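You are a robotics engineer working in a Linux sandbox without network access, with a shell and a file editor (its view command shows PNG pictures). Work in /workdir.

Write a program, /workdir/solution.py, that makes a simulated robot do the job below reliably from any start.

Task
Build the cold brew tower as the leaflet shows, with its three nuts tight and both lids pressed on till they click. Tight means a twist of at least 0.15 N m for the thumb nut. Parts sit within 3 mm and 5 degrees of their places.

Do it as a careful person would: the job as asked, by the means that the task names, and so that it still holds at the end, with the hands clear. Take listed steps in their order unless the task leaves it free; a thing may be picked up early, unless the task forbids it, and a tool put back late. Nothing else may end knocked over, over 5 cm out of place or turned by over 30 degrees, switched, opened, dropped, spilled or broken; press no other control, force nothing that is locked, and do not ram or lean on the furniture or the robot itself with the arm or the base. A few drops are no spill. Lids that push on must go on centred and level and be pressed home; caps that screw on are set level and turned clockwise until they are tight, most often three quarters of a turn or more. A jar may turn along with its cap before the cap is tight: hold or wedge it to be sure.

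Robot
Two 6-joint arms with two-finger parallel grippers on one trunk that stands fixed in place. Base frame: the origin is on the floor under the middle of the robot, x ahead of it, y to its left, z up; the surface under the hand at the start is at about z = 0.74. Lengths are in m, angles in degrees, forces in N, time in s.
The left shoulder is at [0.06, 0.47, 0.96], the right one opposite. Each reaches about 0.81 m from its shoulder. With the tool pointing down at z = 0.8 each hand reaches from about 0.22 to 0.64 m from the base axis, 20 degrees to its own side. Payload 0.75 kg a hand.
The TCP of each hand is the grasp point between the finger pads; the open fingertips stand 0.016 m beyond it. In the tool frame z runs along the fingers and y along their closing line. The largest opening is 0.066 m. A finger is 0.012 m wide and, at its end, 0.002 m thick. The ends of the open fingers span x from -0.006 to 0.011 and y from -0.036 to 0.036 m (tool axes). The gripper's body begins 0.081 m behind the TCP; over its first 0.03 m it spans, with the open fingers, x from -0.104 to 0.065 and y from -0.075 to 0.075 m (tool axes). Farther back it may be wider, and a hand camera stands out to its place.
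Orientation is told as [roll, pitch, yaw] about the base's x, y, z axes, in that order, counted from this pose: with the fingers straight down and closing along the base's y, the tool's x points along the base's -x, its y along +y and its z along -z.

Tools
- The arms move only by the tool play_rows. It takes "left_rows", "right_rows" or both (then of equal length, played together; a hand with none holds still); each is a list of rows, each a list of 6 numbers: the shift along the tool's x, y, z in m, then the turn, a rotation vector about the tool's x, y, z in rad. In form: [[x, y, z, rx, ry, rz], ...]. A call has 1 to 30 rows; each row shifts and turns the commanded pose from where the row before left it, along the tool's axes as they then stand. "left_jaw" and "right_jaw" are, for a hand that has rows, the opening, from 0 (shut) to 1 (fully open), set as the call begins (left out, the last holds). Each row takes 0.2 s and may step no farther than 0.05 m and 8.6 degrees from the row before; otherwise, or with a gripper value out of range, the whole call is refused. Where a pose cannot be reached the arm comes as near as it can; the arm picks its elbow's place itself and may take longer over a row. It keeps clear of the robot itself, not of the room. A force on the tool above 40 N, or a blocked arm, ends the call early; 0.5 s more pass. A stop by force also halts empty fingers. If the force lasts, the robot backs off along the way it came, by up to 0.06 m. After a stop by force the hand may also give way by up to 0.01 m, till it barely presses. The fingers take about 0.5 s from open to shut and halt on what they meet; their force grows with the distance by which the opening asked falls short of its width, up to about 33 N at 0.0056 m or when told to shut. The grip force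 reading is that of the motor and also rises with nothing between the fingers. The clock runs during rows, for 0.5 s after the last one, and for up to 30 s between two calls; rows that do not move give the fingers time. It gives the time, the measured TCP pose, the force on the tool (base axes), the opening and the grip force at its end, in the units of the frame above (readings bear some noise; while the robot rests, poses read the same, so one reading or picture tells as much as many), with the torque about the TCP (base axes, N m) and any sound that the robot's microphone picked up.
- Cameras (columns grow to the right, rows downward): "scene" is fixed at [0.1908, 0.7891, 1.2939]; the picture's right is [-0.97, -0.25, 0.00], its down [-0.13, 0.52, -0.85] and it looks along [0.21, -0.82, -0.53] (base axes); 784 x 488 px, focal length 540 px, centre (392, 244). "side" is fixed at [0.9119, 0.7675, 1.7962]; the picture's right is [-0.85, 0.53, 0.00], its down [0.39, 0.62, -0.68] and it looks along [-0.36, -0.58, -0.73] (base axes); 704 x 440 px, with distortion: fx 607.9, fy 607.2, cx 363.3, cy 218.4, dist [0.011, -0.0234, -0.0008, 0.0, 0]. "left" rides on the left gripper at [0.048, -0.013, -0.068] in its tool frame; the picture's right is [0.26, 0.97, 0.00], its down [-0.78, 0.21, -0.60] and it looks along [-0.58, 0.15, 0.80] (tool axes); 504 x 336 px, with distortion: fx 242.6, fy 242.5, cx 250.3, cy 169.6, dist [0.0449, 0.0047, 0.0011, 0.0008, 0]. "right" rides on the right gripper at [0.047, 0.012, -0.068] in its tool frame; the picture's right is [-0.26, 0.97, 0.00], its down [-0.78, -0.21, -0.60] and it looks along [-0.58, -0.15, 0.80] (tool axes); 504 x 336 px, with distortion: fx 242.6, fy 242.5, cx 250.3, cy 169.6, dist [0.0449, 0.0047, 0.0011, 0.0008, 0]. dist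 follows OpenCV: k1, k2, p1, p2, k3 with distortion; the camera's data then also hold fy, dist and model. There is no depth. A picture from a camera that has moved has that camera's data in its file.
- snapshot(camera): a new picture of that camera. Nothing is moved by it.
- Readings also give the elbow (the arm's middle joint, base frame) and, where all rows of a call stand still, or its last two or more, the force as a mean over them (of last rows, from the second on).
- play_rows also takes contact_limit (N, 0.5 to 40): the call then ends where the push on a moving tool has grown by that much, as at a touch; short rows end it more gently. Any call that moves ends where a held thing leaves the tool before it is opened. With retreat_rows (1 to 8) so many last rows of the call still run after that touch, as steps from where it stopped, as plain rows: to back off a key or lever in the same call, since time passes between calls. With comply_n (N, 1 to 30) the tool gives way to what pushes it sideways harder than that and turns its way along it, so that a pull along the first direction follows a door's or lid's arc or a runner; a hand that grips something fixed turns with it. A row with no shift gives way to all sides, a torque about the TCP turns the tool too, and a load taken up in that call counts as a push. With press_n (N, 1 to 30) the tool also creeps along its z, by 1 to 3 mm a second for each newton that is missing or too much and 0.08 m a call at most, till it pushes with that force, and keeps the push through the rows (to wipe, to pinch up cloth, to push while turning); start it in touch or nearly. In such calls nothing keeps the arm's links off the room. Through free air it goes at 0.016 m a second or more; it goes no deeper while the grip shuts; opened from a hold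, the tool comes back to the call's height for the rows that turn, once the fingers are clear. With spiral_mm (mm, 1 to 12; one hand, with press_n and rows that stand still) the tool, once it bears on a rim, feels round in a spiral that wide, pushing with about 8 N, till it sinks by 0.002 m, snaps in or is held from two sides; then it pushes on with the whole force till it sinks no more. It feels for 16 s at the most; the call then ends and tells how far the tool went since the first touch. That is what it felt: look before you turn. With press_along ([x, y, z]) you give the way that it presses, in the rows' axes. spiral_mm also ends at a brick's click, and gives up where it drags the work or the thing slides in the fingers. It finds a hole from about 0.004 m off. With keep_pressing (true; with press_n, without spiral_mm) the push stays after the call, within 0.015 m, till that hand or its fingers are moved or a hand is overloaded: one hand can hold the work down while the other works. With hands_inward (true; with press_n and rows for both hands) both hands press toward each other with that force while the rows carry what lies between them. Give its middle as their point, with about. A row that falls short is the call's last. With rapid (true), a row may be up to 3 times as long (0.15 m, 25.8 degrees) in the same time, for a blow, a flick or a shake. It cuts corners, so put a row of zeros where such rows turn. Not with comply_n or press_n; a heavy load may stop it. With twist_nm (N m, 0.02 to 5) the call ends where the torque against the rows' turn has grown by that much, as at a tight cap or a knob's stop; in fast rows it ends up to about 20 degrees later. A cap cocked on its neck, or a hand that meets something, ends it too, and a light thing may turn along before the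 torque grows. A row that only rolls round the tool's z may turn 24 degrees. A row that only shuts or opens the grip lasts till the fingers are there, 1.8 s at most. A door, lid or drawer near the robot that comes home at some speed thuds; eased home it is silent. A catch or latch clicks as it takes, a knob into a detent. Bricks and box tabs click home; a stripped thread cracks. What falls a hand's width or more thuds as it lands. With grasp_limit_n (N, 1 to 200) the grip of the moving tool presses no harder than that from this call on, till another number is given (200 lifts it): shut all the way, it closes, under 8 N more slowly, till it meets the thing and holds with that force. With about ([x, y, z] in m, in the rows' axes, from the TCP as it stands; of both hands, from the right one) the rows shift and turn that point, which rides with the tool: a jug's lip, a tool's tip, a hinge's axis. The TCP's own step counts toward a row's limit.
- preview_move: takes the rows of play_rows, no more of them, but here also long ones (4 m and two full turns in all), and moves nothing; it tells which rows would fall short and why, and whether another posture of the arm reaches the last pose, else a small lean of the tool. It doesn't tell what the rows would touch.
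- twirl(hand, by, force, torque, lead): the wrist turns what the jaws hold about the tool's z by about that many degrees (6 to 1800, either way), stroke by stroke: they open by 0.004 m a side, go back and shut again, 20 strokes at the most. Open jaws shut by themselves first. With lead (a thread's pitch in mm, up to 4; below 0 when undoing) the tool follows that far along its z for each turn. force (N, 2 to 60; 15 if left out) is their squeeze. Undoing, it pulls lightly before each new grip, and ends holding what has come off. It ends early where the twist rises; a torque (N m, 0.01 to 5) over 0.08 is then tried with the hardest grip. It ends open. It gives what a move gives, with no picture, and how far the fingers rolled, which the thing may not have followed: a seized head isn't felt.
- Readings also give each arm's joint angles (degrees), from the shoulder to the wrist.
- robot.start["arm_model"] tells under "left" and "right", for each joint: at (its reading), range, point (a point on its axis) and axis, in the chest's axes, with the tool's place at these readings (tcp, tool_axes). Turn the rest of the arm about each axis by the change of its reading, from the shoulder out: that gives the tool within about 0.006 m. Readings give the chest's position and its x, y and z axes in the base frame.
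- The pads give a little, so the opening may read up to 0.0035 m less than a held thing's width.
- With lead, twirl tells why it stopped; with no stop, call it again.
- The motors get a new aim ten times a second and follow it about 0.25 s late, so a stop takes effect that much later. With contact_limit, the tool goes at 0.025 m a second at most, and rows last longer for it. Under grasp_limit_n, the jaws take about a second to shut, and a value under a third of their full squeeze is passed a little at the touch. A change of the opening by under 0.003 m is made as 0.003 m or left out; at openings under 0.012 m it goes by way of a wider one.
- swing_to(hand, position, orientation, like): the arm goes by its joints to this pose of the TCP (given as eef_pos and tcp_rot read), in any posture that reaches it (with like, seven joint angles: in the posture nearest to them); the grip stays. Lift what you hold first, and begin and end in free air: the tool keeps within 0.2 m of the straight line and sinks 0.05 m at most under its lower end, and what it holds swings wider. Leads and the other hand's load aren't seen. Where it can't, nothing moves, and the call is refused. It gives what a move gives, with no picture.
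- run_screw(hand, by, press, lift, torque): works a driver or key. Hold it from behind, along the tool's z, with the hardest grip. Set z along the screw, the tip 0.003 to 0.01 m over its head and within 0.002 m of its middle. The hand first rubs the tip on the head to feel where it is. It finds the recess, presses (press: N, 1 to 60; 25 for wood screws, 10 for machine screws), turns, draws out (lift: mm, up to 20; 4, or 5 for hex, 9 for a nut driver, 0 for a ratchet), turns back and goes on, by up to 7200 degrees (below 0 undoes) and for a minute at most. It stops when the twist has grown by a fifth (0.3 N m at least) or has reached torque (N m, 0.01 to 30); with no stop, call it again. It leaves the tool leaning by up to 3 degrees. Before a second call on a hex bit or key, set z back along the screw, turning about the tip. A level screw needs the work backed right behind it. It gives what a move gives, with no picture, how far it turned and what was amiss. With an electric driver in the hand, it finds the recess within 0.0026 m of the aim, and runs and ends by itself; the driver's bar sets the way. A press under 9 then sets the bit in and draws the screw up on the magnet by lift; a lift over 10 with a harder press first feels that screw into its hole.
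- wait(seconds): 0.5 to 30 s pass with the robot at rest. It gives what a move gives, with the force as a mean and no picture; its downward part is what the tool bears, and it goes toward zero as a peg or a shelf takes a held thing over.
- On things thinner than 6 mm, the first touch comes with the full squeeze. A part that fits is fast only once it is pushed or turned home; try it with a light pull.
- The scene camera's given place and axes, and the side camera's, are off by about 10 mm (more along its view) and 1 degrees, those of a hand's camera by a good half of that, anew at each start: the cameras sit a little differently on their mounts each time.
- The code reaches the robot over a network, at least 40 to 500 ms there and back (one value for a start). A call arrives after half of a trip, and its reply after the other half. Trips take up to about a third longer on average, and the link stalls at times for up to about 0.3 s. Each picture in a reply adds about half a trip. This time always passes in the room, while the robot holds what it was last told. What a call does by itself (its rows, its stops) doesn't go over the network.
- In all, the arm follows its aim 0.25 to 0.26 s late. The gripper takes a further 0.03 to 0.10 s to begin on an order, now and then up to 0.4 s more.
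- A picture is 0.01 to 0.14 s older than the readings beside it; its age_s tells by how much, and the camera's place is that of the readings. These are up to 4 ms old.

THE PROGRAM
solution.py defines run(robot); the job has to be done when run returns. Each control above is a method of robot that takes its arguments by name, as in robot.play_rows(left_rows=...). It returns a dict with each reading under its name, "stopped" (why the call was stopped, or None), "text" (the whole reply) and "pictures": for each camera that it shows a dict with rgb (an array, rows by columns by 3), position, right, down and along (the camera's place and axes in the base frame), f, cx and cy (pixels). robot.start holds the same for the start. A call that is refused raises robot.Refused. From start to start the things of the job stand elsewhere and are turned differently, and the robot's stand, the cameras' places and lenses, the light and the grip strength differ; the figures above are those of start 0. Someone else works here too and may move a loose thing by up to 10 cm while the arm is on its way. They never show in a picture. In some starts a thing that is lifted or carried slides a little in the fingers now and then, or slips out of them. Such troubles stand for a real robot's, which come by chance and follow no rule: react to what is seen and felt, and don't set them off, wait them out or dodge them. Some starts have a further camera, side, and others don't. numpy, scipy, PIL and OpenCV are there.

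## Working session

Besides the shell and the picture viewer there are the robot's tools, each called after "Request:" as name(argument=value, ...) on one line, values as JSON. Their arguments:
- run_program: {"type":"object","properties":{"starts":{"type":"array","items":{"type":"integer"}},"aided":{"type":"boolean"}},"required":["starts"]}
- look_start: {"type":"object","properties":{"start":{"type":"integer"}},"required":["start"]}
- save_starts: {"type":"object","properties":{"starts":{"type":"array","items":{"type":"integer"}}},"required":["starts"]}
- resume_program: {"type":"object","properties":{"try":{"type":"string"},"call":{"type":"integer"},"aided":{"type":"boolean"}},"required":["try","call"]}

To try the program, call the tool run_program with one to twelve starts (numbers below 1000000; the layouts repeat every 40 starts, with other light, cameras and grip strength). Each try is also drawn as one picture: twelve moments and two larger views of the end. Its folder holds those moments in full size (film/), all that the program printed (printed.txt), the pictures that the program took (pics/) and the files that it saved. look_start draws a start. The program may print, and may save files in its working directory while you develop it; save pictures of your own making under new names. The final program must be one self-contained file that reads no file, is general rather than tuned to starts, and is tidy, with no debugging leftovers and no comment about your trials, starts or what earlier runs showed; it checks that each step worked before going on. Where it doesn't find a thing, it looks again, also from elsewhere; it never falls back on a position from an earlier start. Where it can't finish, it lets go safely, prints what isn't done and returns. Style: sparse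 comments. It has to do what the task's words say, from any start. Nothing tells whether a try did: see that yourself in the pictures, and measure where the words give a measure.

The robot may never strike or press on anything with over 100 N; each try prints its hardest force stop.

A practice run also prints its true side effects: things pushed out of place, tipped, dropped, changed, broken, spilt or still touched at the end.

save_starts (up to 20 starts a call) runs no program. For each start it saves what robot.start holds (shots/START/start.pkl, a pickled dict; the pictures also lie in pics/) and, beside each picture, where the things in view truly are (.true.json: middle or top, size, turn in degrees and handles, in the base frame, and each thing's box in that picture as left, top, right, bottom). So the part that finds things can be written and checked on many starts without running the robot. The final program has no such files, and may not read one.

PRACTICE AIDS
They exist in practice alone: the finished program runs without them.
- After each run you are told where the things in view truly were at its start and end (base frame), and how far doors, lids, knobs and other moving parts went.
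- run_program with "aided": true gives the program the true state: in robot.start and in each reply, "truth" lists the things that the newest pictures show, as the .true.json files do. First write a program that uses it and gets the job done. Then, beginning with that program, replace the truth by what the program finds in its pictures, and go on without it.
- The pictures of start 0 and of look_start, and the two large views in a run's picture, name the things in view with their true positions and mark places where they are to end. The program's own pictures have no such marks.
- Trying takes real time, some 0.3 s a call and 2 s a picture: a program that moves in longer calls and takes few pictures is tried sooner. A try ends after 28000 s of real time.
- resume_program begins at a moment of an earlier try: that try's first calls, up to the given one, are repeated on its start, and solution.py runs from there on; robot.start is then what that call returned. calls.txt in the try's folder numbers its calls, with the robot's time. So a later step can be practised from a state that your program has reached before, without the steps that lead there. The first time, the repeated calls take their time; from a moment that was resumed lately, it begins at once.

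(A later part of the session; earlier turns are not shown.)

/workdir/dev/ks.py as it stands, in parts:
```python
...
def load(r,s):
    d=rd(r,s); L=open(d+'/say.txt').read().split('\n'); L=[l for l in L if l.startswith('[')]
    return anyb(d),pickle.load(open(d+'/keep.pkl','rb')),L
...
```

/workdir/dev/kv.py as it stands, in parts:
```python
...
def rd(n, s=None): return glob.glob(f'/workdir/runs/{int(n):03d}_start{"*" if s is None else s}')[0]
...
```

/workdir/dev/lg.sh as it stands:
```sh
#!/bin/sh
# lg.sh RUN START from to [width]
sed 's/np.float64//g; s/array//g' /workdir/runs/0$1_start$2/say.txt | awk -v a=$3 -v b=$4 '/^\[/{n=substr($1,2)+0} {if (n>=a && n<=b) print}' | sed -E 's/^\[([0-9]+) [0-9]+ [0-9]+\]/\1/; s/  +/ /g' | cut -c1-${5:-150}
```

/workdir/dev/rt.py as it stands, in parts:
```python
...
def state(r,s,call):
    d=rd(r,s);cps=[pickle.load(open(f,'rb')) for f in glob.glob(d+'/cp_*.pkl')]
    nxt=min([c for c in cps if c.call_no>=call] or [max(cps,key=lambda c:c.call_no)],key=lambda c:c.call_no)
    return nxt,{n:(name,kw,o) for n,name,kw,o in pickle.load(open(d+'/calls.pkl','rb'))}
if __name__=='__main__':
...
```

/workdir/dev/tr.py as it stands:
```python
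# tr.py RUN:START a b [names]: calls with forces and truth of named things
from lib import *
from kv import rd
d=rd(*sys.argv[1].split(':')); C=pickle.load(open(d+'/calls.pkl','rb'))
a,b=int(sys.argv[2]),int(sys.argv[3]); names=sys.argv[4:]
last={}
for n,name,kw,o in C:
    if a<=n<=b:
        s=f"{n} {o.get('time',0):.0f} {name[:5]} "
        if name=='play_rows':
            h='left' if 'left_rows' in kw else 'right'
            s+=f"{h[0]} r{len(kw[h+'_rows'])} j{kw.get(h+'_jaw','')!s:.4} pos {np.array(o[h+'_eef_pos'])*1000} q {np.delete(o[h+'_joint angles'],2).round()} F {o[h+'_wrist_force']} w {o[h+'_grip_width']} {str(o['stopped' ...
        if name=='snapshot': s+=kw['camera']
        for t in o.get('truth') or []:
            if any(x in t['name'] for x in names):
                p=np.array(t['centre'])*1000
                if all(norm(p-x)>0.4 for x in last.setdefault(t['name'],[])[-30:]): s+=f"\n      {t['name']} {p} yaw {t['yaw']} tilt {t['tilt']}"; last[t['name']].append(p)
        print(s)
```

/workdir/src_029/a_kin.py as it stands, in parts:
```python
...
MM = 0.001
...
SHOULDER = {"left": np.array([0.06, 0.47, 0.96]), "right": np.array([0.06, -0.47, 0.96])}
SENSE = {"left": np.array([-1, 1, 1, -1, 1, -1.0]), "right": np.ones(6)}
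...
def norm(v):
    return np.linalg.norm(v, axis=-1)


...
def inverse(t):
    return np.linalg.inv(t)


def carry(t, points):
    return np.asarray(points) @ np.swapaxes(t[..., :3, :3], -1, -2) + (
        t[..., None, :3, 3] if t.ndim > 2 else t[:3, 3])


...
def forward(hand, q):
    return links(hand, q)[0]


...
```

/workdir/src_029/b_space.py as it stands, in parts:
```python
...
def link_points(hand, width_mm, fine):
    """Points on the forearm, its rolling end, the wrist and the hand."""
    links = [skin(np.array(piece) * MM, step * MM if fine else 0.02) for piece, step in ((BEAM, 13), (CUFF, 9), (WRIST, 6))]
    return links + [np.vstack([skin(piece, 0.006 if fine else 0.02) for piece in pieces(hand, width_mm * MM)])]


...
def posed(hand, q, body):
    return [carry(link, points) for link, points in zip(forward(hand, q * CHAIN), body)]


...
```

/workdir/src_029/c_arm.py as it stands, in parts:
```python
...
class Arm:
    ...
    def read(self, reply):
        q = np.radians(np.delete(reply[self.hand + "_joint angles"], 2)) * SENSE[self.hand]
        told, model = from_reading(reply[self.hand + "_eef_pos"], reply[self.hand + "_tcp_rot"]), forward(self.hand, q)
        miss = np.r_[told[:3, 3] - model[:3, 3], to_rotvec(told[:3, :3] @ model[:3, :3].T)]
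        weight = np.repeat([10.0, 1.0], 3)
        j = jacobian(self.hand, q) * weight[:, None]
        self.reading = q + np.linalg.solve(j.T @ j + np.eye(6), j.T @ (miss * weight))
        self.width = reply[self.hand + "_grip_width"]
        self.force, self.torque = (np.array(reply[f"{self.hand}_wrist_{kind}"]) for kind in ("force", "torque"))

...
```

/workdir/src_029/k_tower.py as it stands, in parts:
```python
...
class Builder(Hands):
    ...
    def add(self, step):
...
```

View /workdir/pics/m.png

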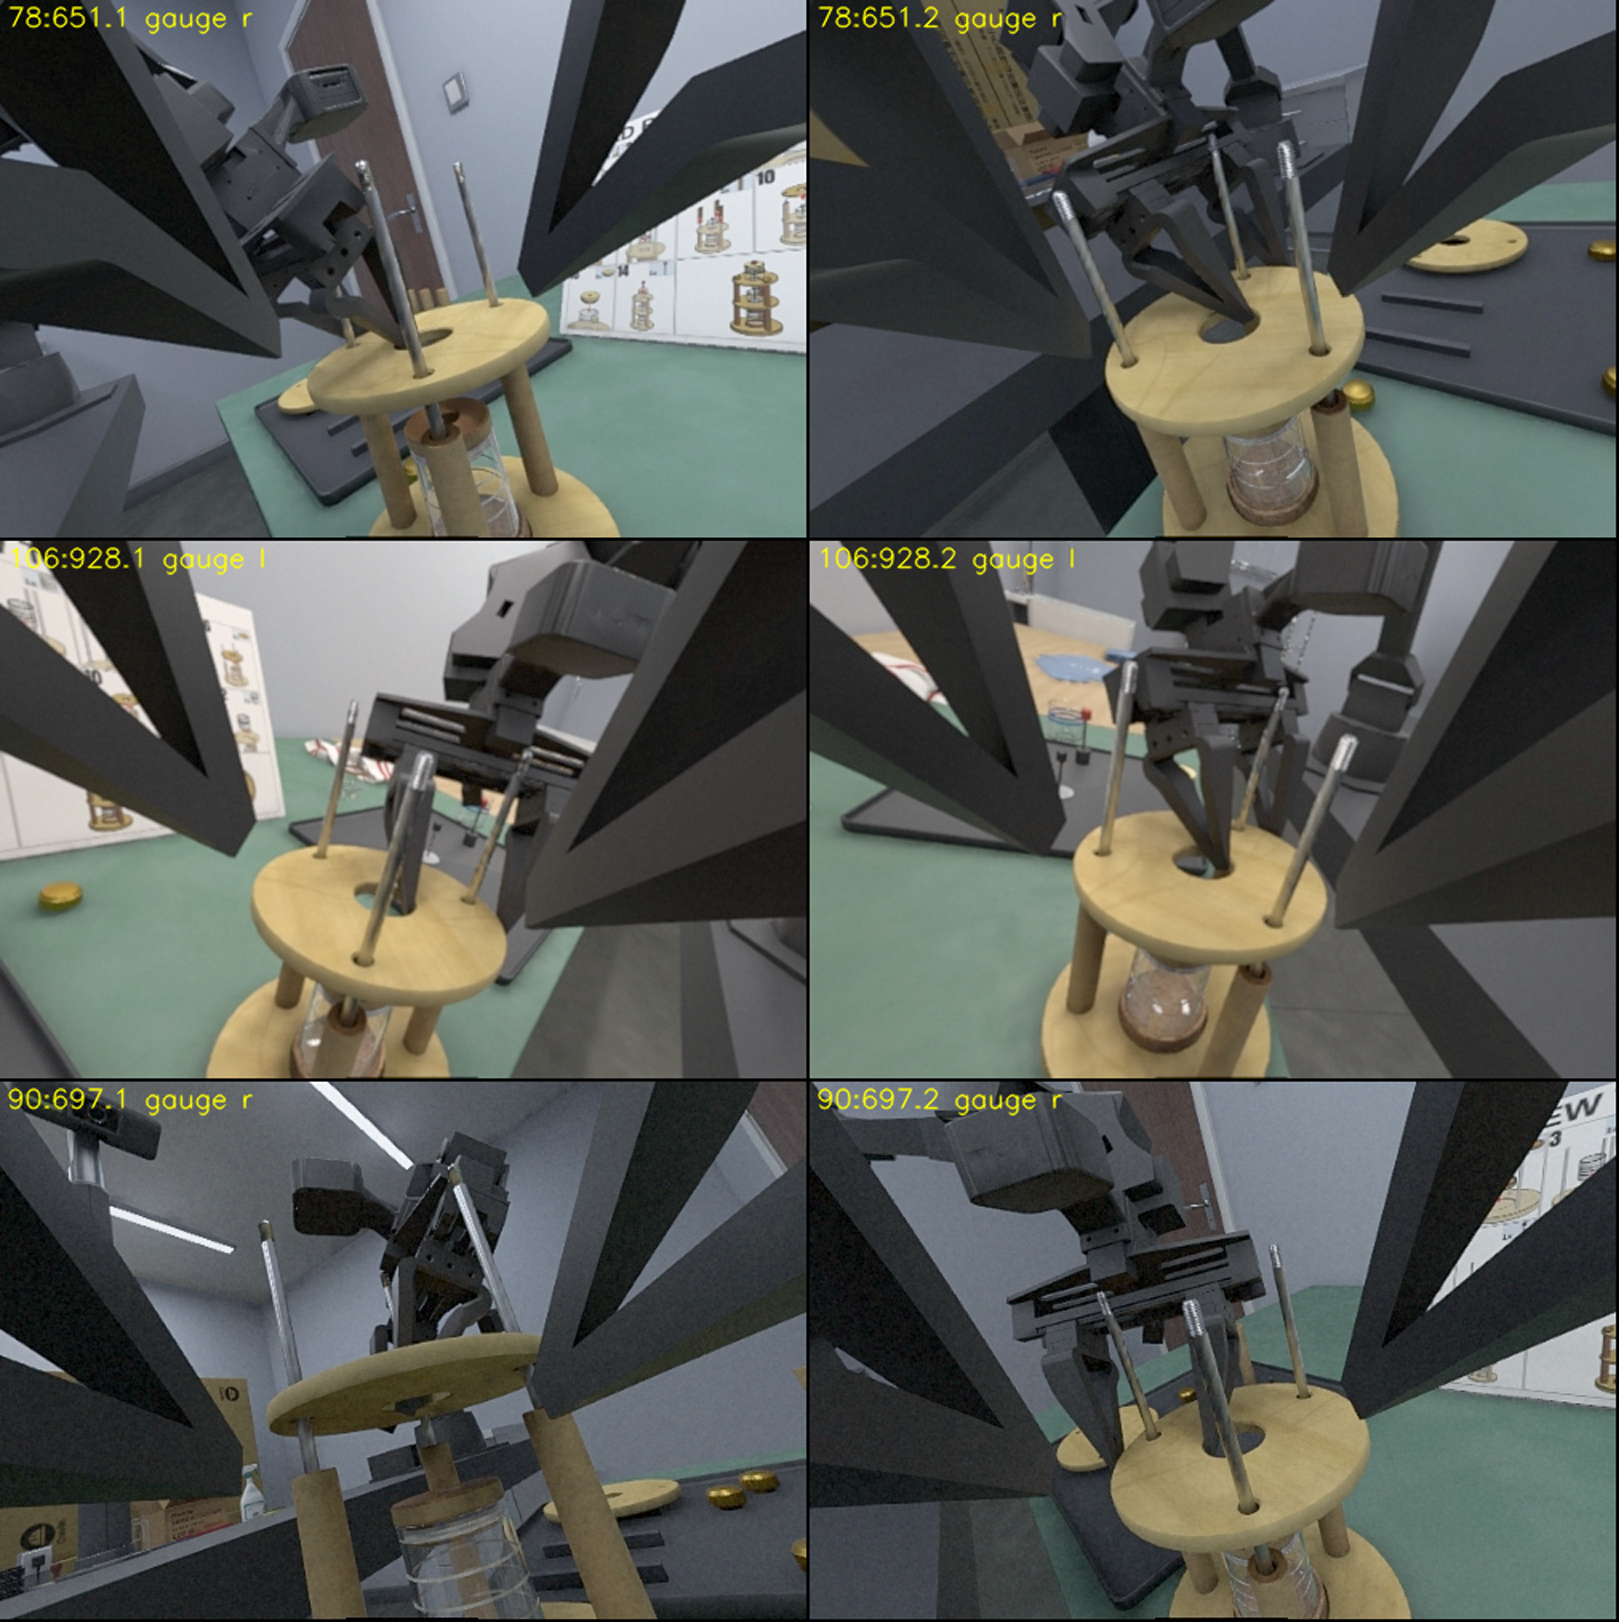

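```bash
cd /workdir; python3 dev/tr.py 29:75 214 224 beaker | cut -c1-200; dev/lg.sh 29 75 200 260; python3 dev/tr.py 29:75 640 662 cup | cut -c1-200;  dev/lg.sh 29 75 625 730
```

```text
214 486 play_ r r10 j pos [ 508.5 -292.6  867.8] q [ 45.  45.  88. -72.  85. 135.] F [1.1, 1.1, 1.8] w 0.066 
      coffee beaker [ 517. -298.  775.] yaw 93.0 tilt 0
215 488 play_ r r7 j pos [ 510.5 -292.4  826.6] q [ 45.  51.  86. -73.  84. 139.] F [-4.2, -3.4, 2.6] w 0.066 
216 0 snaps right
217 490 play_ r r2 j pos [ 510.5 -292.4  818.6] q [ 45.  52.  85. -73.  84. 140.] F [-2.9, -4.0, 3.3] w 0.066 
218 491 play_ r r2 j pos [ 510.  -292.5  817.5] q [ 45.  52.  85. -73.  84. 139.] F [-3.9, -3.0, 2.1] w 0.066 
219 492 play_ r r5 j pos [ 509.3 -293.   797.7] q [ 45.  55.  84. -73.  83. 141.] F [-3.9, -2.9, 3.4] w 0.066 
220 494 play_ r r1 j0.0 pos [ 509.7 -292.7  796.3] q [ 45.  55.  84. -73.  83. 141.] F [-1.8, -3.8, 1.8] w 0.0488 
      coffee beaker [ 518. -297.  775.] yaw 93.0 tilt 1
221 496 play_ r r10 j pos [ 509.2 -293.4  842. ] q [ 45.  49.  87. -72.  84. 137.] F [-1.1, -2.2, 0.3] w 0.016 stopped in row 5 (right hand): the held thing left the tool;
222 498 play_ r r1 j0.48 pos [ 509.2 -293.4  842. ] q [ 45.  49.  87. -72.  84. 137.] F [-1.2, -1.7, 1.6] w 0.032 
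223 499 play_ r r4 j pos [ 508.6 -294.   853.4] q [ 45.  47.  88. -72.  85. 136.] F [3.3, 3.9, -3.7] w 0.032 
224 500 swing 
204 tower 0.91 [0.92 0.9 ] [482. 532.] [ 0.1 -0.11 0.81] [-0.03 0.11 -0.11] 0.33 arms [-0.01 0.22 0.33]
204 CHECK coaster 0.8 [ 0.35 -0.24 -1.08] [-0.67 -0.58]
204 CHECKPOINT 1
204 ===== beaker
210 inspect beaker 0.87 [0.25 1.19 0.33] [ 513.68 -299.26 742.13]
210 plan beaker right 1.27 (0.0, 75, 0.052, ([ 45., 56., 84., -74., 84., 140.]))
216 last look 0.56 143.0 0.95 [0.09 0.14 0.26]
219 reach [-0.31 -0.55 0.58] [-3.9 -2.9 3.4]
220 grip 48.8 [ 0.06 -0.26 -0.79]
221 ODD play_rows {'stopped': 'stopped in row 5 (right hand): the held thing left the tool; the commanded pose is now the measured one', 'stopped in r
221 DROPPED beaker [ 513.07 -300.08 788.08] 0.016 stopped in row 5 (right hand): the held thing left the tool; the commanded pose is now the measured 
221 TROUBLE Halted('the beaker has slipped from the fingers')
231 tower 0.82 [0.83 0.81] [463. 484.] [ 0.67 -0.49 0.35] [-0.03 0.03 0.04] 0.37 arms [-0.29 -0.21 1.07]
231 tower 0.82 [0.83 0.81] [463. 484.] [-0. 0.01 0.22] [-0.02 0.02 0. ] 0.4 arms [-0.29 -0.19 1.24]
231 tower 0.82 [0.83 0.81] [463. 484.] [-0. -0.02 0.1 ] [-0.02 0.01 -0.01] 0.42 arms [-0.29 -0.19 1.32]
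245 stock 0.16 doubt ['beaker'] wanted [] found [('beaker', [514.0, -299.0, 742.0])]
252 inspect beaker 0.89 [0.45 0.25 0.35] [ 514.61 -298.99 742.12]
252 plan beaker right 1.27 (0.0, 75, 0.052, ([ 45., 56., 84., -74., 84., 140.]))
258 last look 0.59 145.0 0.92 [0.15 0.96 0.5 ]
640 1348 play_ r r8 j pos [ 631.3 -378.1  921.1] q [ 20.  32. 108.  46. -49. -27.] F [4.6, 2.4, -2.4] w 0.0596 
      narrow brew cup [ 645. -373.  772.] yaw -92.0 tilt 0
641 1350 play_ r r5 j pos [ 633.1 -376.9  873.5] q [ 20.  40. 106.  43. -53. -21.] F [-4.2, -1.7, 3.3] w 0.0596 
642 1352 play_ r r7 j pos [ 632.9 -378.1  829.9] q [ 20.  46. 104.  40. -57. -18.] F [-2.9, -1.5, 3.4] w 0.0596 
643 0 snaps right
644 1354 play_ r r2 j pos [ 633.2 -377.4  822. ] q [ 20.  48. 104.  40. -58. -17.] F [-3.4, -1.8, 3.0] w 0.0596 
645 1356 play_ r r5 j pos [ 633.2 -375.3  802.4] q [ 20.  51. 102.  39. -59. -15.] F [-4.4, -1.5, 2.7] w 0.0596 
646 1357 play_ r r2 j pos [ 633.5 -377.6  802.6] q [ 20.  51. 102.  39. -59. -16.] F [-1.6, 0.7, -0.2] w 0.0596 
647 1359 play_ r r1 j0.0 pos [ 633.9 -378.8  803.2] q [ 20.  51. 102.  39. -59. -16.] F [-0.9, -0.5, 0.2] w 0.0448 
648 1362 play_ r r10 j pos [ 632.3 -379.7  869.5] q [ 20.  40. 106.  42. -53. -22.] F [1.1, 0.7, -0.5] w 0.007 stopped in row 10 (right hand): the held thing left the tool
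      narrow brew cup [ 665. -450.  763.] yaw -163.0 tilt 90
649 1363 play_ r r1 j0.34 pos [ 632.3 -379.7  869.5] q [ 20.  40. 106.  42. -53. -22.] F [0.4, 0.7, 0.1] w 0.023 
650 1364 swing 
651 1367 play_ r r8 j pos [ 631.7 -390.9  952.8] q [  9.  20. 106.  30.  -9. -15.] F [-0.1, 0.9, -2.2] w 0.023 
652 1368 swing 
653 1371 play_ r r13 j pos [ 338.7 -528.6 1105.1] q [-13. -22. 105.   1.  84.   1.] F [0.0, 1.0, -1.8] w 0.023 
654 1376 play_ l r18 j pos [209.6 118.7 960.6] q [ 70. -12. 131. -15.  23.  35.] F [1.3, 0.9, 2.0] w 0.0602 
655 0 snaps left
656 1381 play_ l r18 j pos [ 337.8  524.8 1107.6] q [-12. -22. 104.   2.  85.   0.] F [1.0, -1.6, -1.9] w 0.0602 
657 1382 play_ r r1 j1.0 pos [ 338.8 -529.6 1107.1] q [-13. -22. 104.   1.  84.   1.] F [-0.4, 0.2, -1.8] w 0.0656 
658 1388 play_ r r22 j pos [ 145.8  -16.1 1009.1] q [ 94.  14.  90. -39.  72. 102.] F [1.1, -2.4, 0.3] w 0.0656 
659 1390 play_ r r5 j pos [145.3 -16.3 958.5] q [ 94.  17.  95. -41.  66. 108.] F [0.5, 0.9, 2.9] w 0.0656 
660 0 snaps right
661 1395 play_ r r7 j pos [ 152.8 -134.9  956.9] q [ 95.  -4. 123. -43.  60. 114.] F [0.2, 4.9, -0.5] w 0.0656 
662 1399 play_ r r16 j pos [ 513.1 -313.1  919.9] q [18. 19. 92.  3. 56. 39.] F [-5.8, -1.1, 0.1] w 0.0656 
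627 tower 0.75 [0.72 0.8 ] [363. 261.] [-0.39 -0.58 -0.86] [-0.01 0. -0.23] 0.33 arms [ 0.33 -0.07 0.07]
627 CHECK shelf 1.21 [ 0.24 -1.26 -0.78] [-0.05 0.03]
627 CHECKPOINT 7
627 ===== cup
636 inspect cup 1.42 [ 0.83 1.51 -2.44] [ 640.41 -373.71 737.17]
636 plan cup right 1.27 (0.0, 80, 0.057, ([ 20., 51., 103., 38., -58., -16.]))
643 last look 0.61 203.0 1.4 [ 0.22 0.19 -0.06]
645 reach [0.16 2.15 0.54] [-4.4 -1.5 2.7]
646 reach [ 0.51 -0.21 0.74] [-1.6 0.7 -0.2]
647 grip 44.8 [ 0.9 -1.47 1.38]
648 ODD play_rows {'stopped': 'stopped in row 10 (right hand): the held thing left the tool; the commanded pose is now the measured one', 'stopped in 
648 DROPPED cup [ 638.49 -375.68 803.43] 0.007 stopped in row 10 (right hand): the held thing left the tool; the commanded pose is now the measured on
648 TROUBLE Halted('the cup has slipped from the fingers')
660 tower 0.85 [0.88 0.83] [643. 681.] [-1.35 -0.91 0.02] [-0.03 0.04 -0.14] 0.39 arms [-0.53 -0.29 1.9 ]
660 tower 0.85 [0.88 0.83] [643. 681.] [-0.02 -0.01 0.01] [-0.02 0.03 -0. ] 0.42 arms [-0.56 -0.31 1.9 ]
660 tower 0.85 [0.88 0.82] [643. 681.] [-0.01 -0.01 0. ] [-0.01 0.02 -0. ] 0.44 arms [-0.56 -0.31 1.91]
675 stock 0.16 doubt ['cup'] wanted ['cup'] found []
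691 stock 0.25 doubt ['cup'] wanted ['cup'] found []
726 stock 2.0 doubt ['cup'] wanted ['cup'] found []
726 TROUBLE Trouble('the cup is nowhere to be seen')
```

```bash
cd /workdir; python3 dev/tr.py 29:76 963 969 shelf | cut -c1-170;python3 dev/tr.py 29:76 1196 1204 nut | cut -c1-170; python3 dev/tr.py 29:81 1031 1037 shelf | cut -c1-170; python3 dev/tr.py 29:81 1479 1485 nut | cut -c1-170;  python3 dev/tr.py 27:66 550 556 shelf | cut -c1-170;  python3 dev/tr.py 27:68 871 877 shelf | cut -c1-170; python3 dev/tr.py 24:56 474 480 | cut -c1-170; python3 dev/tr.py 24:56 886 892 | cut -c1-170;python3 dev/tr.py 24:59 762 768 | cut -c1-170
```

```text
963 1832 play_ l r4 j pos [432.9 173.9 771.4] q [  27.   53.   68.   29.   81. -130.] F [-4.7, 2.6, 1.4] w 0.066 
      round shelf [408. 204. 759.] yaw -90.0 tilt 0
      round shelf [ 358. -120.  859.] yaw -93.0 tilt 0
964 1833 play_ l r2 j pos [431.2 174.8 769.5] q [  27.   53.   69.   29.   81. -130.] F [7.1, -3.2, -3.8] w 0.066 
965 1835 play_ l r1 j0.0 pos [430.8 174.8 769.7] q [  27.   53.   69.   29.   81. -130.] F [3.5, -1.6, -0.5] w 0.0521 
      round shelf [407. 207. 759.] yaw -91.0 tilt 0
966 1837 play_ l r10 j pos [432.3 173.7 838.4] q [  27.   46.   68.   28.   88. -126.] F [0.3, -1.2, -3.8] w 0.0521 
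      round shelf [408. 206. 828.] yaw -91.0 tilt 0
967 0 snaps left
968 1840 play_ l r22 j pos [394.1  78.7 945.2] q [ 46.  36.  58.   8.  88. -60.] F [0.4, -0.4, -2.3] w 0.0 stopped in row 8 (left hand): the held thing left the tool; 
      round shelf [373. 145. 759.] yaw -67.0 tilt 0
969 1841 play_ l r1 j0.24 pos [394.3  78.9 945.3] q [ 46.  36.  58.   8.  88. -60.] F [1.0, -1.1, 0.7] w 0.0158 
1196 2209 play_ l r2 j pos [ 418.1 -104.1  992.7] q [ 53.  35.  71.  54.  23. -52.] F [6.1, -5.2, -6.6] w 0.0238 
      thumb nut [535. 205. 754.] yaw 90.0 tilt 0
1197 2210 play_ l r2 j pos [ 418.6 -103.7  992.4] q [ 53.  35.  71.  53.  23. -51.] F [2.2, -1.6, -7.6] w 0.0238 
1198 2211 play_ l r2 j pos [ 418.2 -103.8  992.6] q [ 53.  35.  71.  53.  23. -51.] F [1.4, -1.0, -7.7] w 0.0238 
1199 2212 play_ l r2 j pos [ 415.8 -105.5  993.8] q [ 53.  35.  71.  54.  23. -52.] F [-0.6, 0.8, -7.5] w 0.0238 
1200 2213 play_ l r2 j pos [ 415.1 -106.2  994.6] q [ 53.  35.  71.  54.  23. -52.] F [0.5, -0.5, -9.6] w 0.0238 
1201 2214 play_ l r2 j pos [ 416.  -105.6  994.7] q [ 53.  35.  71.  53.  23. -51.] F [-0.1, 0.9, -9.2] w 0.0234 
1202 2216 play_ l r5 j pos [ 422.9 -104.3  999.7] q [ 52.  35.  71.  58.  21. -56.] F [1.2, -1.9, -0.5] w 0.0 stopped in row 3 (left hand): the held thing left the tool; 
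1203 2217 play_ l r1 j0.24 pos [ 421.7 -104.5  999.4] q [ 52.  35.  71.  58.  22. -56.] F [-0.4, 0.6, 0.7] w 0.0158 
1204 2218 swing 
1031 1936 play_ l r2 j pos [376.6 453.8 783.7] q [  4.  18. 126.  -3.  38. 143.] F [2.1, 0.1, -1.1] w 0.0655 
      round shelf [351. 424. 759.] yaw -90.0 tilt 0
      round shelf [337. -15. 859.] yaw 146.0 tilt 0
1032 1937 play_ l r2 j pos [372.6 454.  783.3] q [  4.  18. 127.  -3.  38. 142.] F [1.5, 0.3, 0.0] w 0.0655 
1033 1938 play_ l r2 j pos [376.3 453.8 784.2] q [  4.  18. 126.  -3.  38. 143.] F [-2.3, 0.1, -0.8] w 0.0655 
1034 1939 play_ l r5 j pos [374.  453.9 766.9] q [  4.  20. 127.  -4.  34. 143.] F [0.5, -0.9, 1.6] w 0.0655 
1035 1941 play_ l r1 j0.0 pos [373.2 454.2 766.2] q [  4.  21. 127.  -4.  34. 143.] F [-0.3, -0.3, 3.3] w 0.0511 
      round shelf [346. 423. 759.] yaw -92.0 tilt 0
1036 1943 play_ l r10 j pos [371.5 453.6 828.3] q [  4.  10. 126.  -2.  46. 142.] F [0.0, -0.1, 0.5] w 0.0 stopped in row 7 (left hand): the held thing left the tool; 
      round shelf [345. 424. 759.] yaw -92.0 tilt 0
1037 1944 play_ l r1 j0.24 pos [372.6 453.3 828.1] q [  4.  10. 126.  -2.  45. 142.] F [1.7, 0.3, 0.2] w 0.0159 
1479 2879 play_ l r7 j pos [478.3 425.  793.3] q [  -1.   36.   92.   16.   66. -148.] F [0.4, -0.7, 1.1] w 0.0422 
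      thumb nut [478. 426. 754.] yaw 90.0 tilt 0
1480 0 snaps left
1481 2880 play_ l r2 j pos [478.9 425.1 784.6] q [  -1.   38.   92.   16.   65. -148.] F [-5.3, -1.0, 1.2] w 0.0422 
1482 2881 play_ l r5 j pos [479.  425.5 768.6] q [  -1.   40.   92.   16.   63. -149.] F [0.7, -0.4, 1.6] w 0.0422 
1483 2883 play_ l r1 j0.0 pos [478.9 425.  768.5] q [  -1.   40.   92.   16.   63. -149.] F [0.1, -0.5, 4.3] w 0.0237 
      thumb nut [478. 425. 754.] yaw 89.0 tilt 0
1484 2886 play_ l r10 j pos [478.9 425.7 839.6] q [  -1.   32.   90.   15.   72. -146.] F [-1.2, -0.5, -2.4] w 0.0 stopped in row 9 (left hand): the held thing left the t
1485 2887 play_ l r1 j0.24 pos [479.  425.6 840. ] q [  -1.   32.   90.   15.   72. -146.] F [-1.7, -0.7, -0.3] w 0.0159 
550 1119 play_ l r4 j pos [363.6 129.1 765.2] q [  33.   40.   99.   51.   52. -126.] F [-3.5, 2.6, 2.6] w 0.0655 
      round shelf [393. 259. 759.] yaw -87.0 tilt 0
      round shelf [400. 101. 759.] yaw -87.0 tilt 0
551 1120 play_ l r2 j pos [362.1 128.2 764.7] q [  33.   41.   99.   51.   53. -126.] F [-3.5, 3.0, 1.8] w 0.0655 
552 1121 play_ l r1 j0.0 pos [362.3 127.7 764.9] q [  33.   41.   98.   51.   53. -126.] F [-2.0, 1.6, 2.5] w 0.0519 
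      round shelf [399. 102. 759.] yaw -87.0 tilt 0
553 1124 play_ l r10 j pos [362.2 126.8 833.9] q [  33.   32.   99.   47.   59. -118.] F [-0.5, 0.6, -3.0] w 0.0519 
      round shelf [398. 102. 828.] yaw -87.0 tilt 1
554 0 snaps left
555 1127 play_ l r18 j pos [ 300.2   78.4 1061.8] q [ 42.  12.  84.  43.  80. -88.] F [0.3, 0.2, -2.6] w 0.0 stopped in row 8 (left hand): the held thing left the tool; 
      round shelf [348.  52. 761.] yaw -90.0 tilt 4
556 1128 play_ l r1 j0.24 pos [ 300.1   78.4 1062.1] q [ 42.  12.  84.  43.  80. -88.] F [0.1, -0.2, 0.1] w 0.016 
871 1744 play_ l r2 j pos [385.7 356.4 785.2] q [ 20.  21. 120.  -3.  41. 142.] F [-2.0, 1.0, 0.7] w 0.0655 
      round shelf [348. 337. 759.] yaw -92.0 tilt 0
      round shelf [337. -26. 859.] yaw -90.0 tilt 0
872 1745 play_ l r5 j pos [387.9 356.4 768.9] q [ 20.  24. 120.  -4.  38. 142.] F [-5.2, 1.5, 0.9] w 0.0655 
873 1746 play_ l r2 j pos [387.7 356.4 768.8] q [ 20.  24. 120.  -4.  38. 142.] F [3.4, -1.1, -2.4] w 0.0655 
874 1748 play_ l r2 j pos [386.1 355.8 767.8] q [ 20.  24. 120.  -3.  38. 142.] F [3.3, -2.1, -3.8] w 0.0655 
875 1749 play_ l r1 j0.0 pos [384.9 356.6 768. ] q [ 20.  24. 120.  -3.  38. 142.] F [2.9, -1.4, -0.3] w 0.051 
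      round shelf [350. 337. 759.] yaw -90.0 tilt 0
876 1752 play_ l r10 j pos [384.  356.5 828.7] q [ 20.  15. 119.  -2.  49. 141.] F [1.6, -0.6, -0.5] w 0.0 stopped in row 7 (left hand): the held thing left the tool; 
      round shelf [350. 339. 759.] yaw -90.0 tilt 0
877 1753 play_ l r1 j0.24 pos [384.1 356.9 828.7] q [ 20.  15. 119.  -3.  49. 141.] F [-0.8, 0.2, -0.1] w 0.016 
474 916 play_ r r2 j pos [ 415.2 -331.3  782.8] q [ 21.  22. 119.   1.  32.  -6.] F [-3.2, -0.5, 1.0] w 0.0289 
475 917 play_ r r4 j pos [ 416.8 -331.   775. ] q [ 21.  24. 119.   1.  31.  -6.] F [-10.9, -2.2, 15.6] w 0.0289 
476 918 play_ r r2 j pos [ 417.2 -330.9  774.9] q [ 21.  24. 119.   1.  31.  -6.] F [-9.9, -3.8, 14.9] w 0.0289 
477 919 play_ r r2 j pos [ 417.8 -330.8  774.8] q [ 21.  24. 118.   1.  30.  -6.] F [-7.5, -2.3, 17.8] w 0.0289 
478 920 play_ r r1 j0.0 pos [ 417.6 -332.4  774.2] q [ 21.  24. 118.   1.  31.  -6.] F [-7.4, -2.9, 16.0] w 0.0178 
479 922 play_ r r10 j pos [ 417.6 -332.7  798.7] q [ 21.  20. 118.   1.  35.  -6.] F [-0.3, -1.3, 0.5] w 0.0 stopped in row 4 (right hand): the held thing left the tool;
480 923 play_ r r1 j0.24 pos [ 417.4 -331.9  799.1] q [ 21.  20. 118.   2.  35.  -6.] F [-1.2, -0.1, -0.4] w 0.0159 
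886 0 snaps right
887 1645 play_ r r7 j pos [ 294.6 -165.9 1139.2] q [ 28. -18. 116.  65.  59. -82.] F [0.2, -0.3, -2.4] w 0.0655 
888 1648 play_ r r12 j pos [ 408.8 -100.9 1019.5] q [  30.   50.   38.   56.  116. -102.] F [-8.5, -3.8, -1.6] w 0.0655 
889 0 snaps right
890 0 snaps left
891 1651 play_ l r6 j pos [ 326.   -56.8 1006.3] q [ 78.  33.  68. -56.  65.  86.] F [-1.2, 1.2, -0.5] w 0.0 stopped in row 5 (left hand): the held thing left the tool; 
892 1652 play_ l r1 j0.24 pos [ 326.1  -56.5 1006.3] q [ 78.  33.  68. -56.  65.  86.] F [-0.8, 0.8, -0.3] w 0.0159 
762 1618 play_ l r2 j pos [490.1  86.9 771.5] q [ 34.  44.  98. -69. -22.  52.] F [-3.7, 4.1, 2.0] w 0.0657 
763 1619 play_ l r4 j pos [490.   86.7 758.8] q [ 35.  46.  98. -66. -23.  48.] F [-3.3, 2.2, 2.9] w 0.0657 
764 1620 play_ l r2 j pos [488.7  86.  758.2] q [ 35.  46.  98. -67. -23.  48.] F [-0.4, -0.3, 0.5] w 0.0657 
765 1621 play_ l r2 j pos [488.6  86.2 758.4] q [ 35.  46.  98. -67. -23.  49.] F [2.8, -2.1, -0.2] w 0.0657 
766 1623 play_ l r1 j0.0 pos [488.5  86.5 758.5] q [ 35.  46.  98. -67. -23.  49.] F [1.8, -2.7, 0.1] w 0.0507 
767 1626 play_ l r11 j pos [487.5  89.1 818.9] q [ 35.  37. 100. -86. -21.  70.] F [1.3, 0.2, 0.5] w 0.0 stopped in row 8 (left hand): the held thing left the tool; 
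```

```bash
cd /workdir; sed -n 1,45p runs/029_start91/say.txt | cut -c1-330; python3 dev/tr.py 29:91 96 124 | cut -c1-170
```

```text
[95 189 314] stock 2.0 doubt [] wanted  found 20
[95 189 315] CHECKPOINT 0
[95 189 315] ===== coaster
[99 229 336] inspect base 1.2 [ 1.05  1.22 -2.13] [ 448.6  -132.77  740.93]
[99 229 337] stand [ 448.6  -132.77  740.93] 14.2 to [360.   -75.   743.06]
[99 229 338] slide [np.float64(1.19), np.float64(1.23)]
[103 245 353] ODD play_rows {'left hand out of reach, approached as far as the arm can': 'row 2 (row 2: the arm would meet the other arm; short by 0.013 m and 1.0 degrees)'}
[103 245 353] TROUBLE Halted('left hand out of reach, approached as far as the arm can')
[112 270 368] inspect base 1.13 [-0.18 -0.98  1.22] [ 448.42 -133.75  742.15]
[117 282 375] inspect base 1.23 [-0.27  0.89 -1.04] [ 448.14 -132.86  741.11]
[117 282 376] stand [ 448.14 -132.86  741.11] 14.2 to [360.   -75.   743.06]
[117 282 376] slide [np.float64(1.19), np.float64(1.23)]
[122 299 390] ODD play_rows {'left hand out of reach, approached as far as the arm can': 'row 6 (row 6: the arm would meet the other arm; short by 0.01 m and 1.0 degrees)'}
[122 299 390] TROUBLE Halted('left hand out of reach, approached as far as the arm can')
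[124 300 393] REFUSED swing_to Refused('it found no way there; nothing moved')
[124 300 393] TROUBLE Traceback (most recent call last):
  File "solution.py", line 2420, in persist
    self.recover(attempt % 3 and not isinstance(trouble, Awkward))
    ~~~~~~~~~~~~^^^^^^^^^^^^^^^^^^^^^^^^^^^^^^^^^^^^^^^^^^^^^^^^^^
  File "solution.py", line 2404, in recover
    self.park(arm)
    ~~~~~~~~~^^^^^
  File "solution.py", line 1319, in park
    self.travel(arm, PARKED[arm.hand])
    ~~~~~~~~~~~^^^^^^^^^^^^^^^^^^^^^^^
  File "solution.py", line 1315, in travel
    arm.go(corner, speed)
    ~~~~~~^^^^^^^^^^^^^^^
  File "solution.py", line 500, in go
    self.swing(self.q)
    ~~~~~~~~~~^^^^^^^^
  File "solution.py", line 460, in swing
    reply = self.robot.swing_to(hand=self.hand, position=pose[:3, 3].tolist(), orientation=angles.tolist(),
                                like=like.tolist())
  File "solution.py", line 2480, in call
    try: o = f(**kw)
             ~^^^^^^
           ~~~~~~~~~~~~^^
Refused: it found no way there; nothing moved

[125 300 394] REFUSED swing_to Refused('it found no way there; nothing moved')
96 224 play_ r r16 j pos [ 340.5 -246.4  999.6] q [ 32. -10. 116.  15.  57. -27.] F [4.8, 2.5, 1.6] w 0.0661 
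97 0 snaps right
98 229 play_ r r19 j pos [296.8  16.9 929.3] q [ 80.  57.  36. -49. 106. 112.] F [-2.0, -10.9, -0.6] w 0.0661 
99 0 snaps right
100 232 play_ l r1 j0.39 pos [ 342.   533.9 1109. ] q [-12. -22. 104.  -2.  84.   3.] F [0.9, -0.5, -1.2] w 0.0258 
101 243 play_ l r19 j pos [504.3  84.5 933.6] q [ 40.  23.  98.  17.   7. -10.] F [-2.7, 3.3, 0.8] w 0.0258 
102 244 swing 
103 245 play_ l r8 j pos [445.4 -10.2 879.9] q [ 53.  34.  97.  24. -11. -16.] F [-3.0, 5.0, 1.4] w 0.0258 
104 247 play_ l r1 j0.63 pos [446.  -10.8 881.7] q [ 53.  34.  97.  23. -12. -15.] F [-1.4, 0.9, 1.9] w 0.0422 
105 248 swing 
106 249 swing 
107 254 play_ l r19 j pos [ 341.4  530.2 1103.1] q [-11. -22. 105.  -2.  83.   3.] F [3.5, 1.2, 1.6] w 0.0422 
108 260 play_ r r23 j pos [ 336.1 -530.8 1101.4] q [-12. -22. 105.  -1.  85.  -2.] F [3.9, 0.7, 2.8] w 0.0661 
109 264 play_ r r16 j pos [ 296.5 -137.3  998.8] q [ 62.  -1. 106. -18.  58.  63.] F [-0.2, -1.2, 0.4] w 0.0661 
110 0 snaps right
111 270 play_ r r21 j pos [ 501.2 -319.8  956.7] q [   5.   33.   70.   35.   95. -110.] F [-6.2, -0.2, -0.7] w 0.0661 
112 0 snaps right
113 273 play_ r r7 j pos [ 452.3 -286.  1004. ] q [ 14.  16.  83.  25.  85. -85.] F [6.8, 1.5, 0.9] w 0.0661 
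114 0 snaps right
115 276 play_ r r7 j pos [ 370.7 -306.5 1088.2] q [ 14.  -1.  90.  25.  95. -81.] F [4.9, 1.7, 1.4] w 0.0661 
116 282 play_ r r25 j pos [312.2   3.4 959.3] q [ 75.  46.  46. -38.  98. 112.] F [0.1, -1.2, 0.9] w 0.0661 
117 0 snaps right
118 285 play_ l r1 j0.39 pos [ 338.1  530.6 1101.7] q [-11. -22. 105.  -2.  84.   3.] F [-1.6, 0.1, -1.4] w 0.0258 
119 293 play_ l r17 j pos [591.7 180.2 974.6] q [28. 22. 94. 22.  7. -0.] F [-5.7, 2.7, 0.7] w 0.0258 
120 294 swing 
121 297 play_ l r7 j pos [555.4  39.4 884.2] q [ 46.  42.  89.  32. -29.  -2.] F [-3.8, 3.8, 2.9] w 0.0258 
122 299 play_ l r10 j pos [410.5 -55.3 837.8] q [ 61.  44.  94.  30. -29. -16.] F [1.0, -2.2, 0.6] w 0.0258 
123 300 play_ l r1 j0.63 pos [410.9 -54.3 837. ] q [ 61.  44.  95.  30. -29. -16.] F [0.9, -1.5, 1.8] w 0.0422 
```

```bash
cd /workdir; grep -h "ODD\|REFUSED" runs/02[479]_*/say.txt | sed -E 's/^\[[0-9 ]+\] //; s/[0-9]+(\.[0-9]+)?/N/g' | cut -c1-150 | sort | uniq -c | sort -rn | head -30; grep "would meet" runs/0*/say.txt | cut -c1-250
cat > dev/s2.py <<'E'
from kv import *
def qs(o): return {h:np.radians(np.delete(o[h+'_joint angles'],2))*SENSE[h] for h in SHOULDER}
def body(h,q,w):
    return posed(h,q,link_points(h,round(w/MM),True))
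def gapof(o):
    q=qs(o); B={h:body(h,q[h],o[h+'_grip_width']) for h in q}
    best=[]
    for i,a in enumerate(B['left']):
        t=cKDTree(a)
        for j,b in enumerate(B['right']):
            d,k=t.query(b,distance_upper_bound=0.08); m=d.argmin()
            if d[m]<1: best.append((round(d[m]*1000),i,j,(carry(inverse(forward('left',q['left'])),a[k[m]])*1000).round(),(carry(inverse(forward('right',q['right'])),b[m])*1000).round()))
    return min(best,key=lambda x:x[0],default=(99,))
C=pickle.load(open(rd(29,91)+'/calls.pkl','rb'))
for n,name,kw,o in C:
    if n in (103,122): print(n,gapof(o))
res=[]
for s in (76,79,81,83,85,87,106):
    C=pickle.load(open(rd(29,s)+'/calls.pkl','rb'))
    for n,name,kw,o in C:
        if name=='play_rows' and norm(np.subtract(o['left_eef_pos'],o['right_eef_pos']))<0.25 and n%2:
            g=gapof(o); res.append((g[0],s,n,g[1:]))
res.sort(key=lambda x:x[0]); seen=set()
for r in res:
    if (r[1],r[2]//40) not in seen and len(seen)<25: seen.add((r[1],r[2]//40)); print(r)
E
cd dev; OMP_NUM_THREADS=1 python3 s2.py
```

```text
     46 ODD play_rows {'stopped': 'stopped in row N (right hand): the torque grew by the amount asked; the commanded pose is now the measured one', 'stopped i
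     45 ODD play_rows {'heard': 'snap'}
     13 ODD play_rows {'stopped': 'stopped in row N (left hand): the torque grew by the amount asked; the commanded pose is now the measured one', 'stopped in
     12 ODD play_rows {'stopped': 'stopped in row N (right hand): the held thing left the tool; the commanded pose is now the measured one', 'stopped in row N
     11 ODD play_rows {'stopped': 'stopped in row N (left hand): the held thing left the tool; the commanded pose is now the measured one', 'stopped in row N 
      6 ODD play_rows {'the right wrist leant on something, up to N N': ''}
      5 REFUSED swing_to Refused('it found no way there; nothing moved')
      3 ODD play_rows {'the left wrist leant on something, up to N N': ''}
      2 ODD play_rows {'left hand out of reach, approached as far as the arm can': 'row N (row N: the arm would meet the other arm; short by N m and N degrees
      1 ODD wait {'the right wrist leant on something, up to N N': ''}
      1 ODD swing_to {'the right wrist leant on something, up to N N': ''}
      1 ODD play_rows {'the right wrist leant on something, up to N N': '', 'heard': 'snap'}
      1 ODD play_rows {'stopped': 'stopped in row N (right hand): the force on the tool passed its limit at N N (the readings are from after the stop) (hand o
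      1 ODD play_rows {'stopped': 'stopped in row N (right hand): the arm was blocked; the commanded pose is now the measured one', 'the right wrist leant on 
      1 ODD play_rows {'stopped': 'stopped in row N (left hand): the held thing left the tool; the commanded pose is now the measured one', 'heard': 'thud', '
      1 ODD play_rows {'heard': 'thud, thud'}
      1 ODD play_rows {'heard': 'thud'}
runs/029_start91/say.txt:[103 245 353] ODD play_rows {'left hand out of reach, approached as far as the arm can': 'row 2 (row 2: the arm would meet the other arm; short by 0.013 m and 1.0 degrees)'}
runs/029_start91/say.txt:[122 299 390] ODD play_rows {'left hand out of reach, approached as far as the arm can': 'row 6 (row 6: the arm would meet the other arm; short by 0.01 m and 1.0 degrees)'}
103 (5, 1, 3, array([   9.,  -28., -223.]), array([ -4.,  75., -79.]))
122 (6, 3, 3, array([ -65.,    0., -134.]), array([-2., 33., 16.]))
(5, 85, 111, (0, 3, array([ -59.,  -77., -263.]), array([  2.,  75., -79.])))
(8, 85, 1371, (3, 3, array([  3., -43.,   0.]), array([-2., 33., 16.])))
(13, 85, 497, (3, 3, array([-110.,    6.,  -98.]), array([ -6., -40.,   5.])))
(14, 79, 1535, (3, 3, array([ -2., -33.,  16.]), array([ 6., 40.,  5.])))
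(15, 106, 1159, (3, 3, array([-110.,    6.,  -98.]), array([-121.,  -23., -116.])))
(16, 76, 1391, (3, 3, array([-23.,  40., -35.]), array([ -2., -33.,  16.])))
(16, 81, 1861, (3, 3, array([ -2., -35.,  16.]), array([ -4.,  55., -30.])))
(16, 83, 307, (3, 3, array([ -2., -35.,  16.]), array([-19.,  34., -25.])))
(17, 81, 1363, (3, 3, array([ 24., -39., -30.]), array([ -2., -33.,  16.])))
(18, 87, 741, (3, 3, array([-15., -30., -15.]), array([-2., 33., 16.])))
(18, 87, 1353, (3, 3, array([  4., -37., -25.]), array([-2., 33., 16.])))
(18, 106, 435, (3, 3, array([-26., -75., -79.]), array([-30.,  61., -55.])))
(18, 106, 1231, (3, 3, array([-30., -41., -55.]), array([-2., 33., 16.])))
(18, 106, 1499, (3, 3, array([  2., -43.,   0.]), array([-2., 33., 16.])))
(19, 81, 1561, (3, 3, array([ 13., -43.,   0.]), array([-2., 33., 16.])))
(19, 85, 949, (3, 3, array([-17., -32., -20.]), array([-2., 33., 16.])))
(19, 87, 515, (3, 3, array([-10., -75., -90.]), array([-2., 35., 16.])))
(20, 79, 503, (3, 3, array([ -8., -43.,   0.]), array([-110.,   23.,  -98.])))
(20, 106, 219, (3, 3, array([ -2., -33.,  16.]), array([13., 34.,  0.])))
(20, 106, 1983, (3, 3, array([-110.,   17.,  -98.]), array([-115.,  -23., -106.])))
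(21, 83, 1741, (3, 3, array([-17., -52., -20.]), array([  2.,  75., -79.])))
(21, 85, 603, (3, 3, array([-17., -32., -20.]), array([-2., 35., 16.])))
(21, 106, 1181, (3, 3, array([-119.,    6., -112.]), array([-121.,   23., -116.])))
(22, 76, 763, (3, 3, array([-15., -50., -15.]), array([ 59.,  24., -68.])))
(22, 79, 307, (3, 3, array([-110.,    6.,  -98.]), array([-123.,  -23., -123.])))
```

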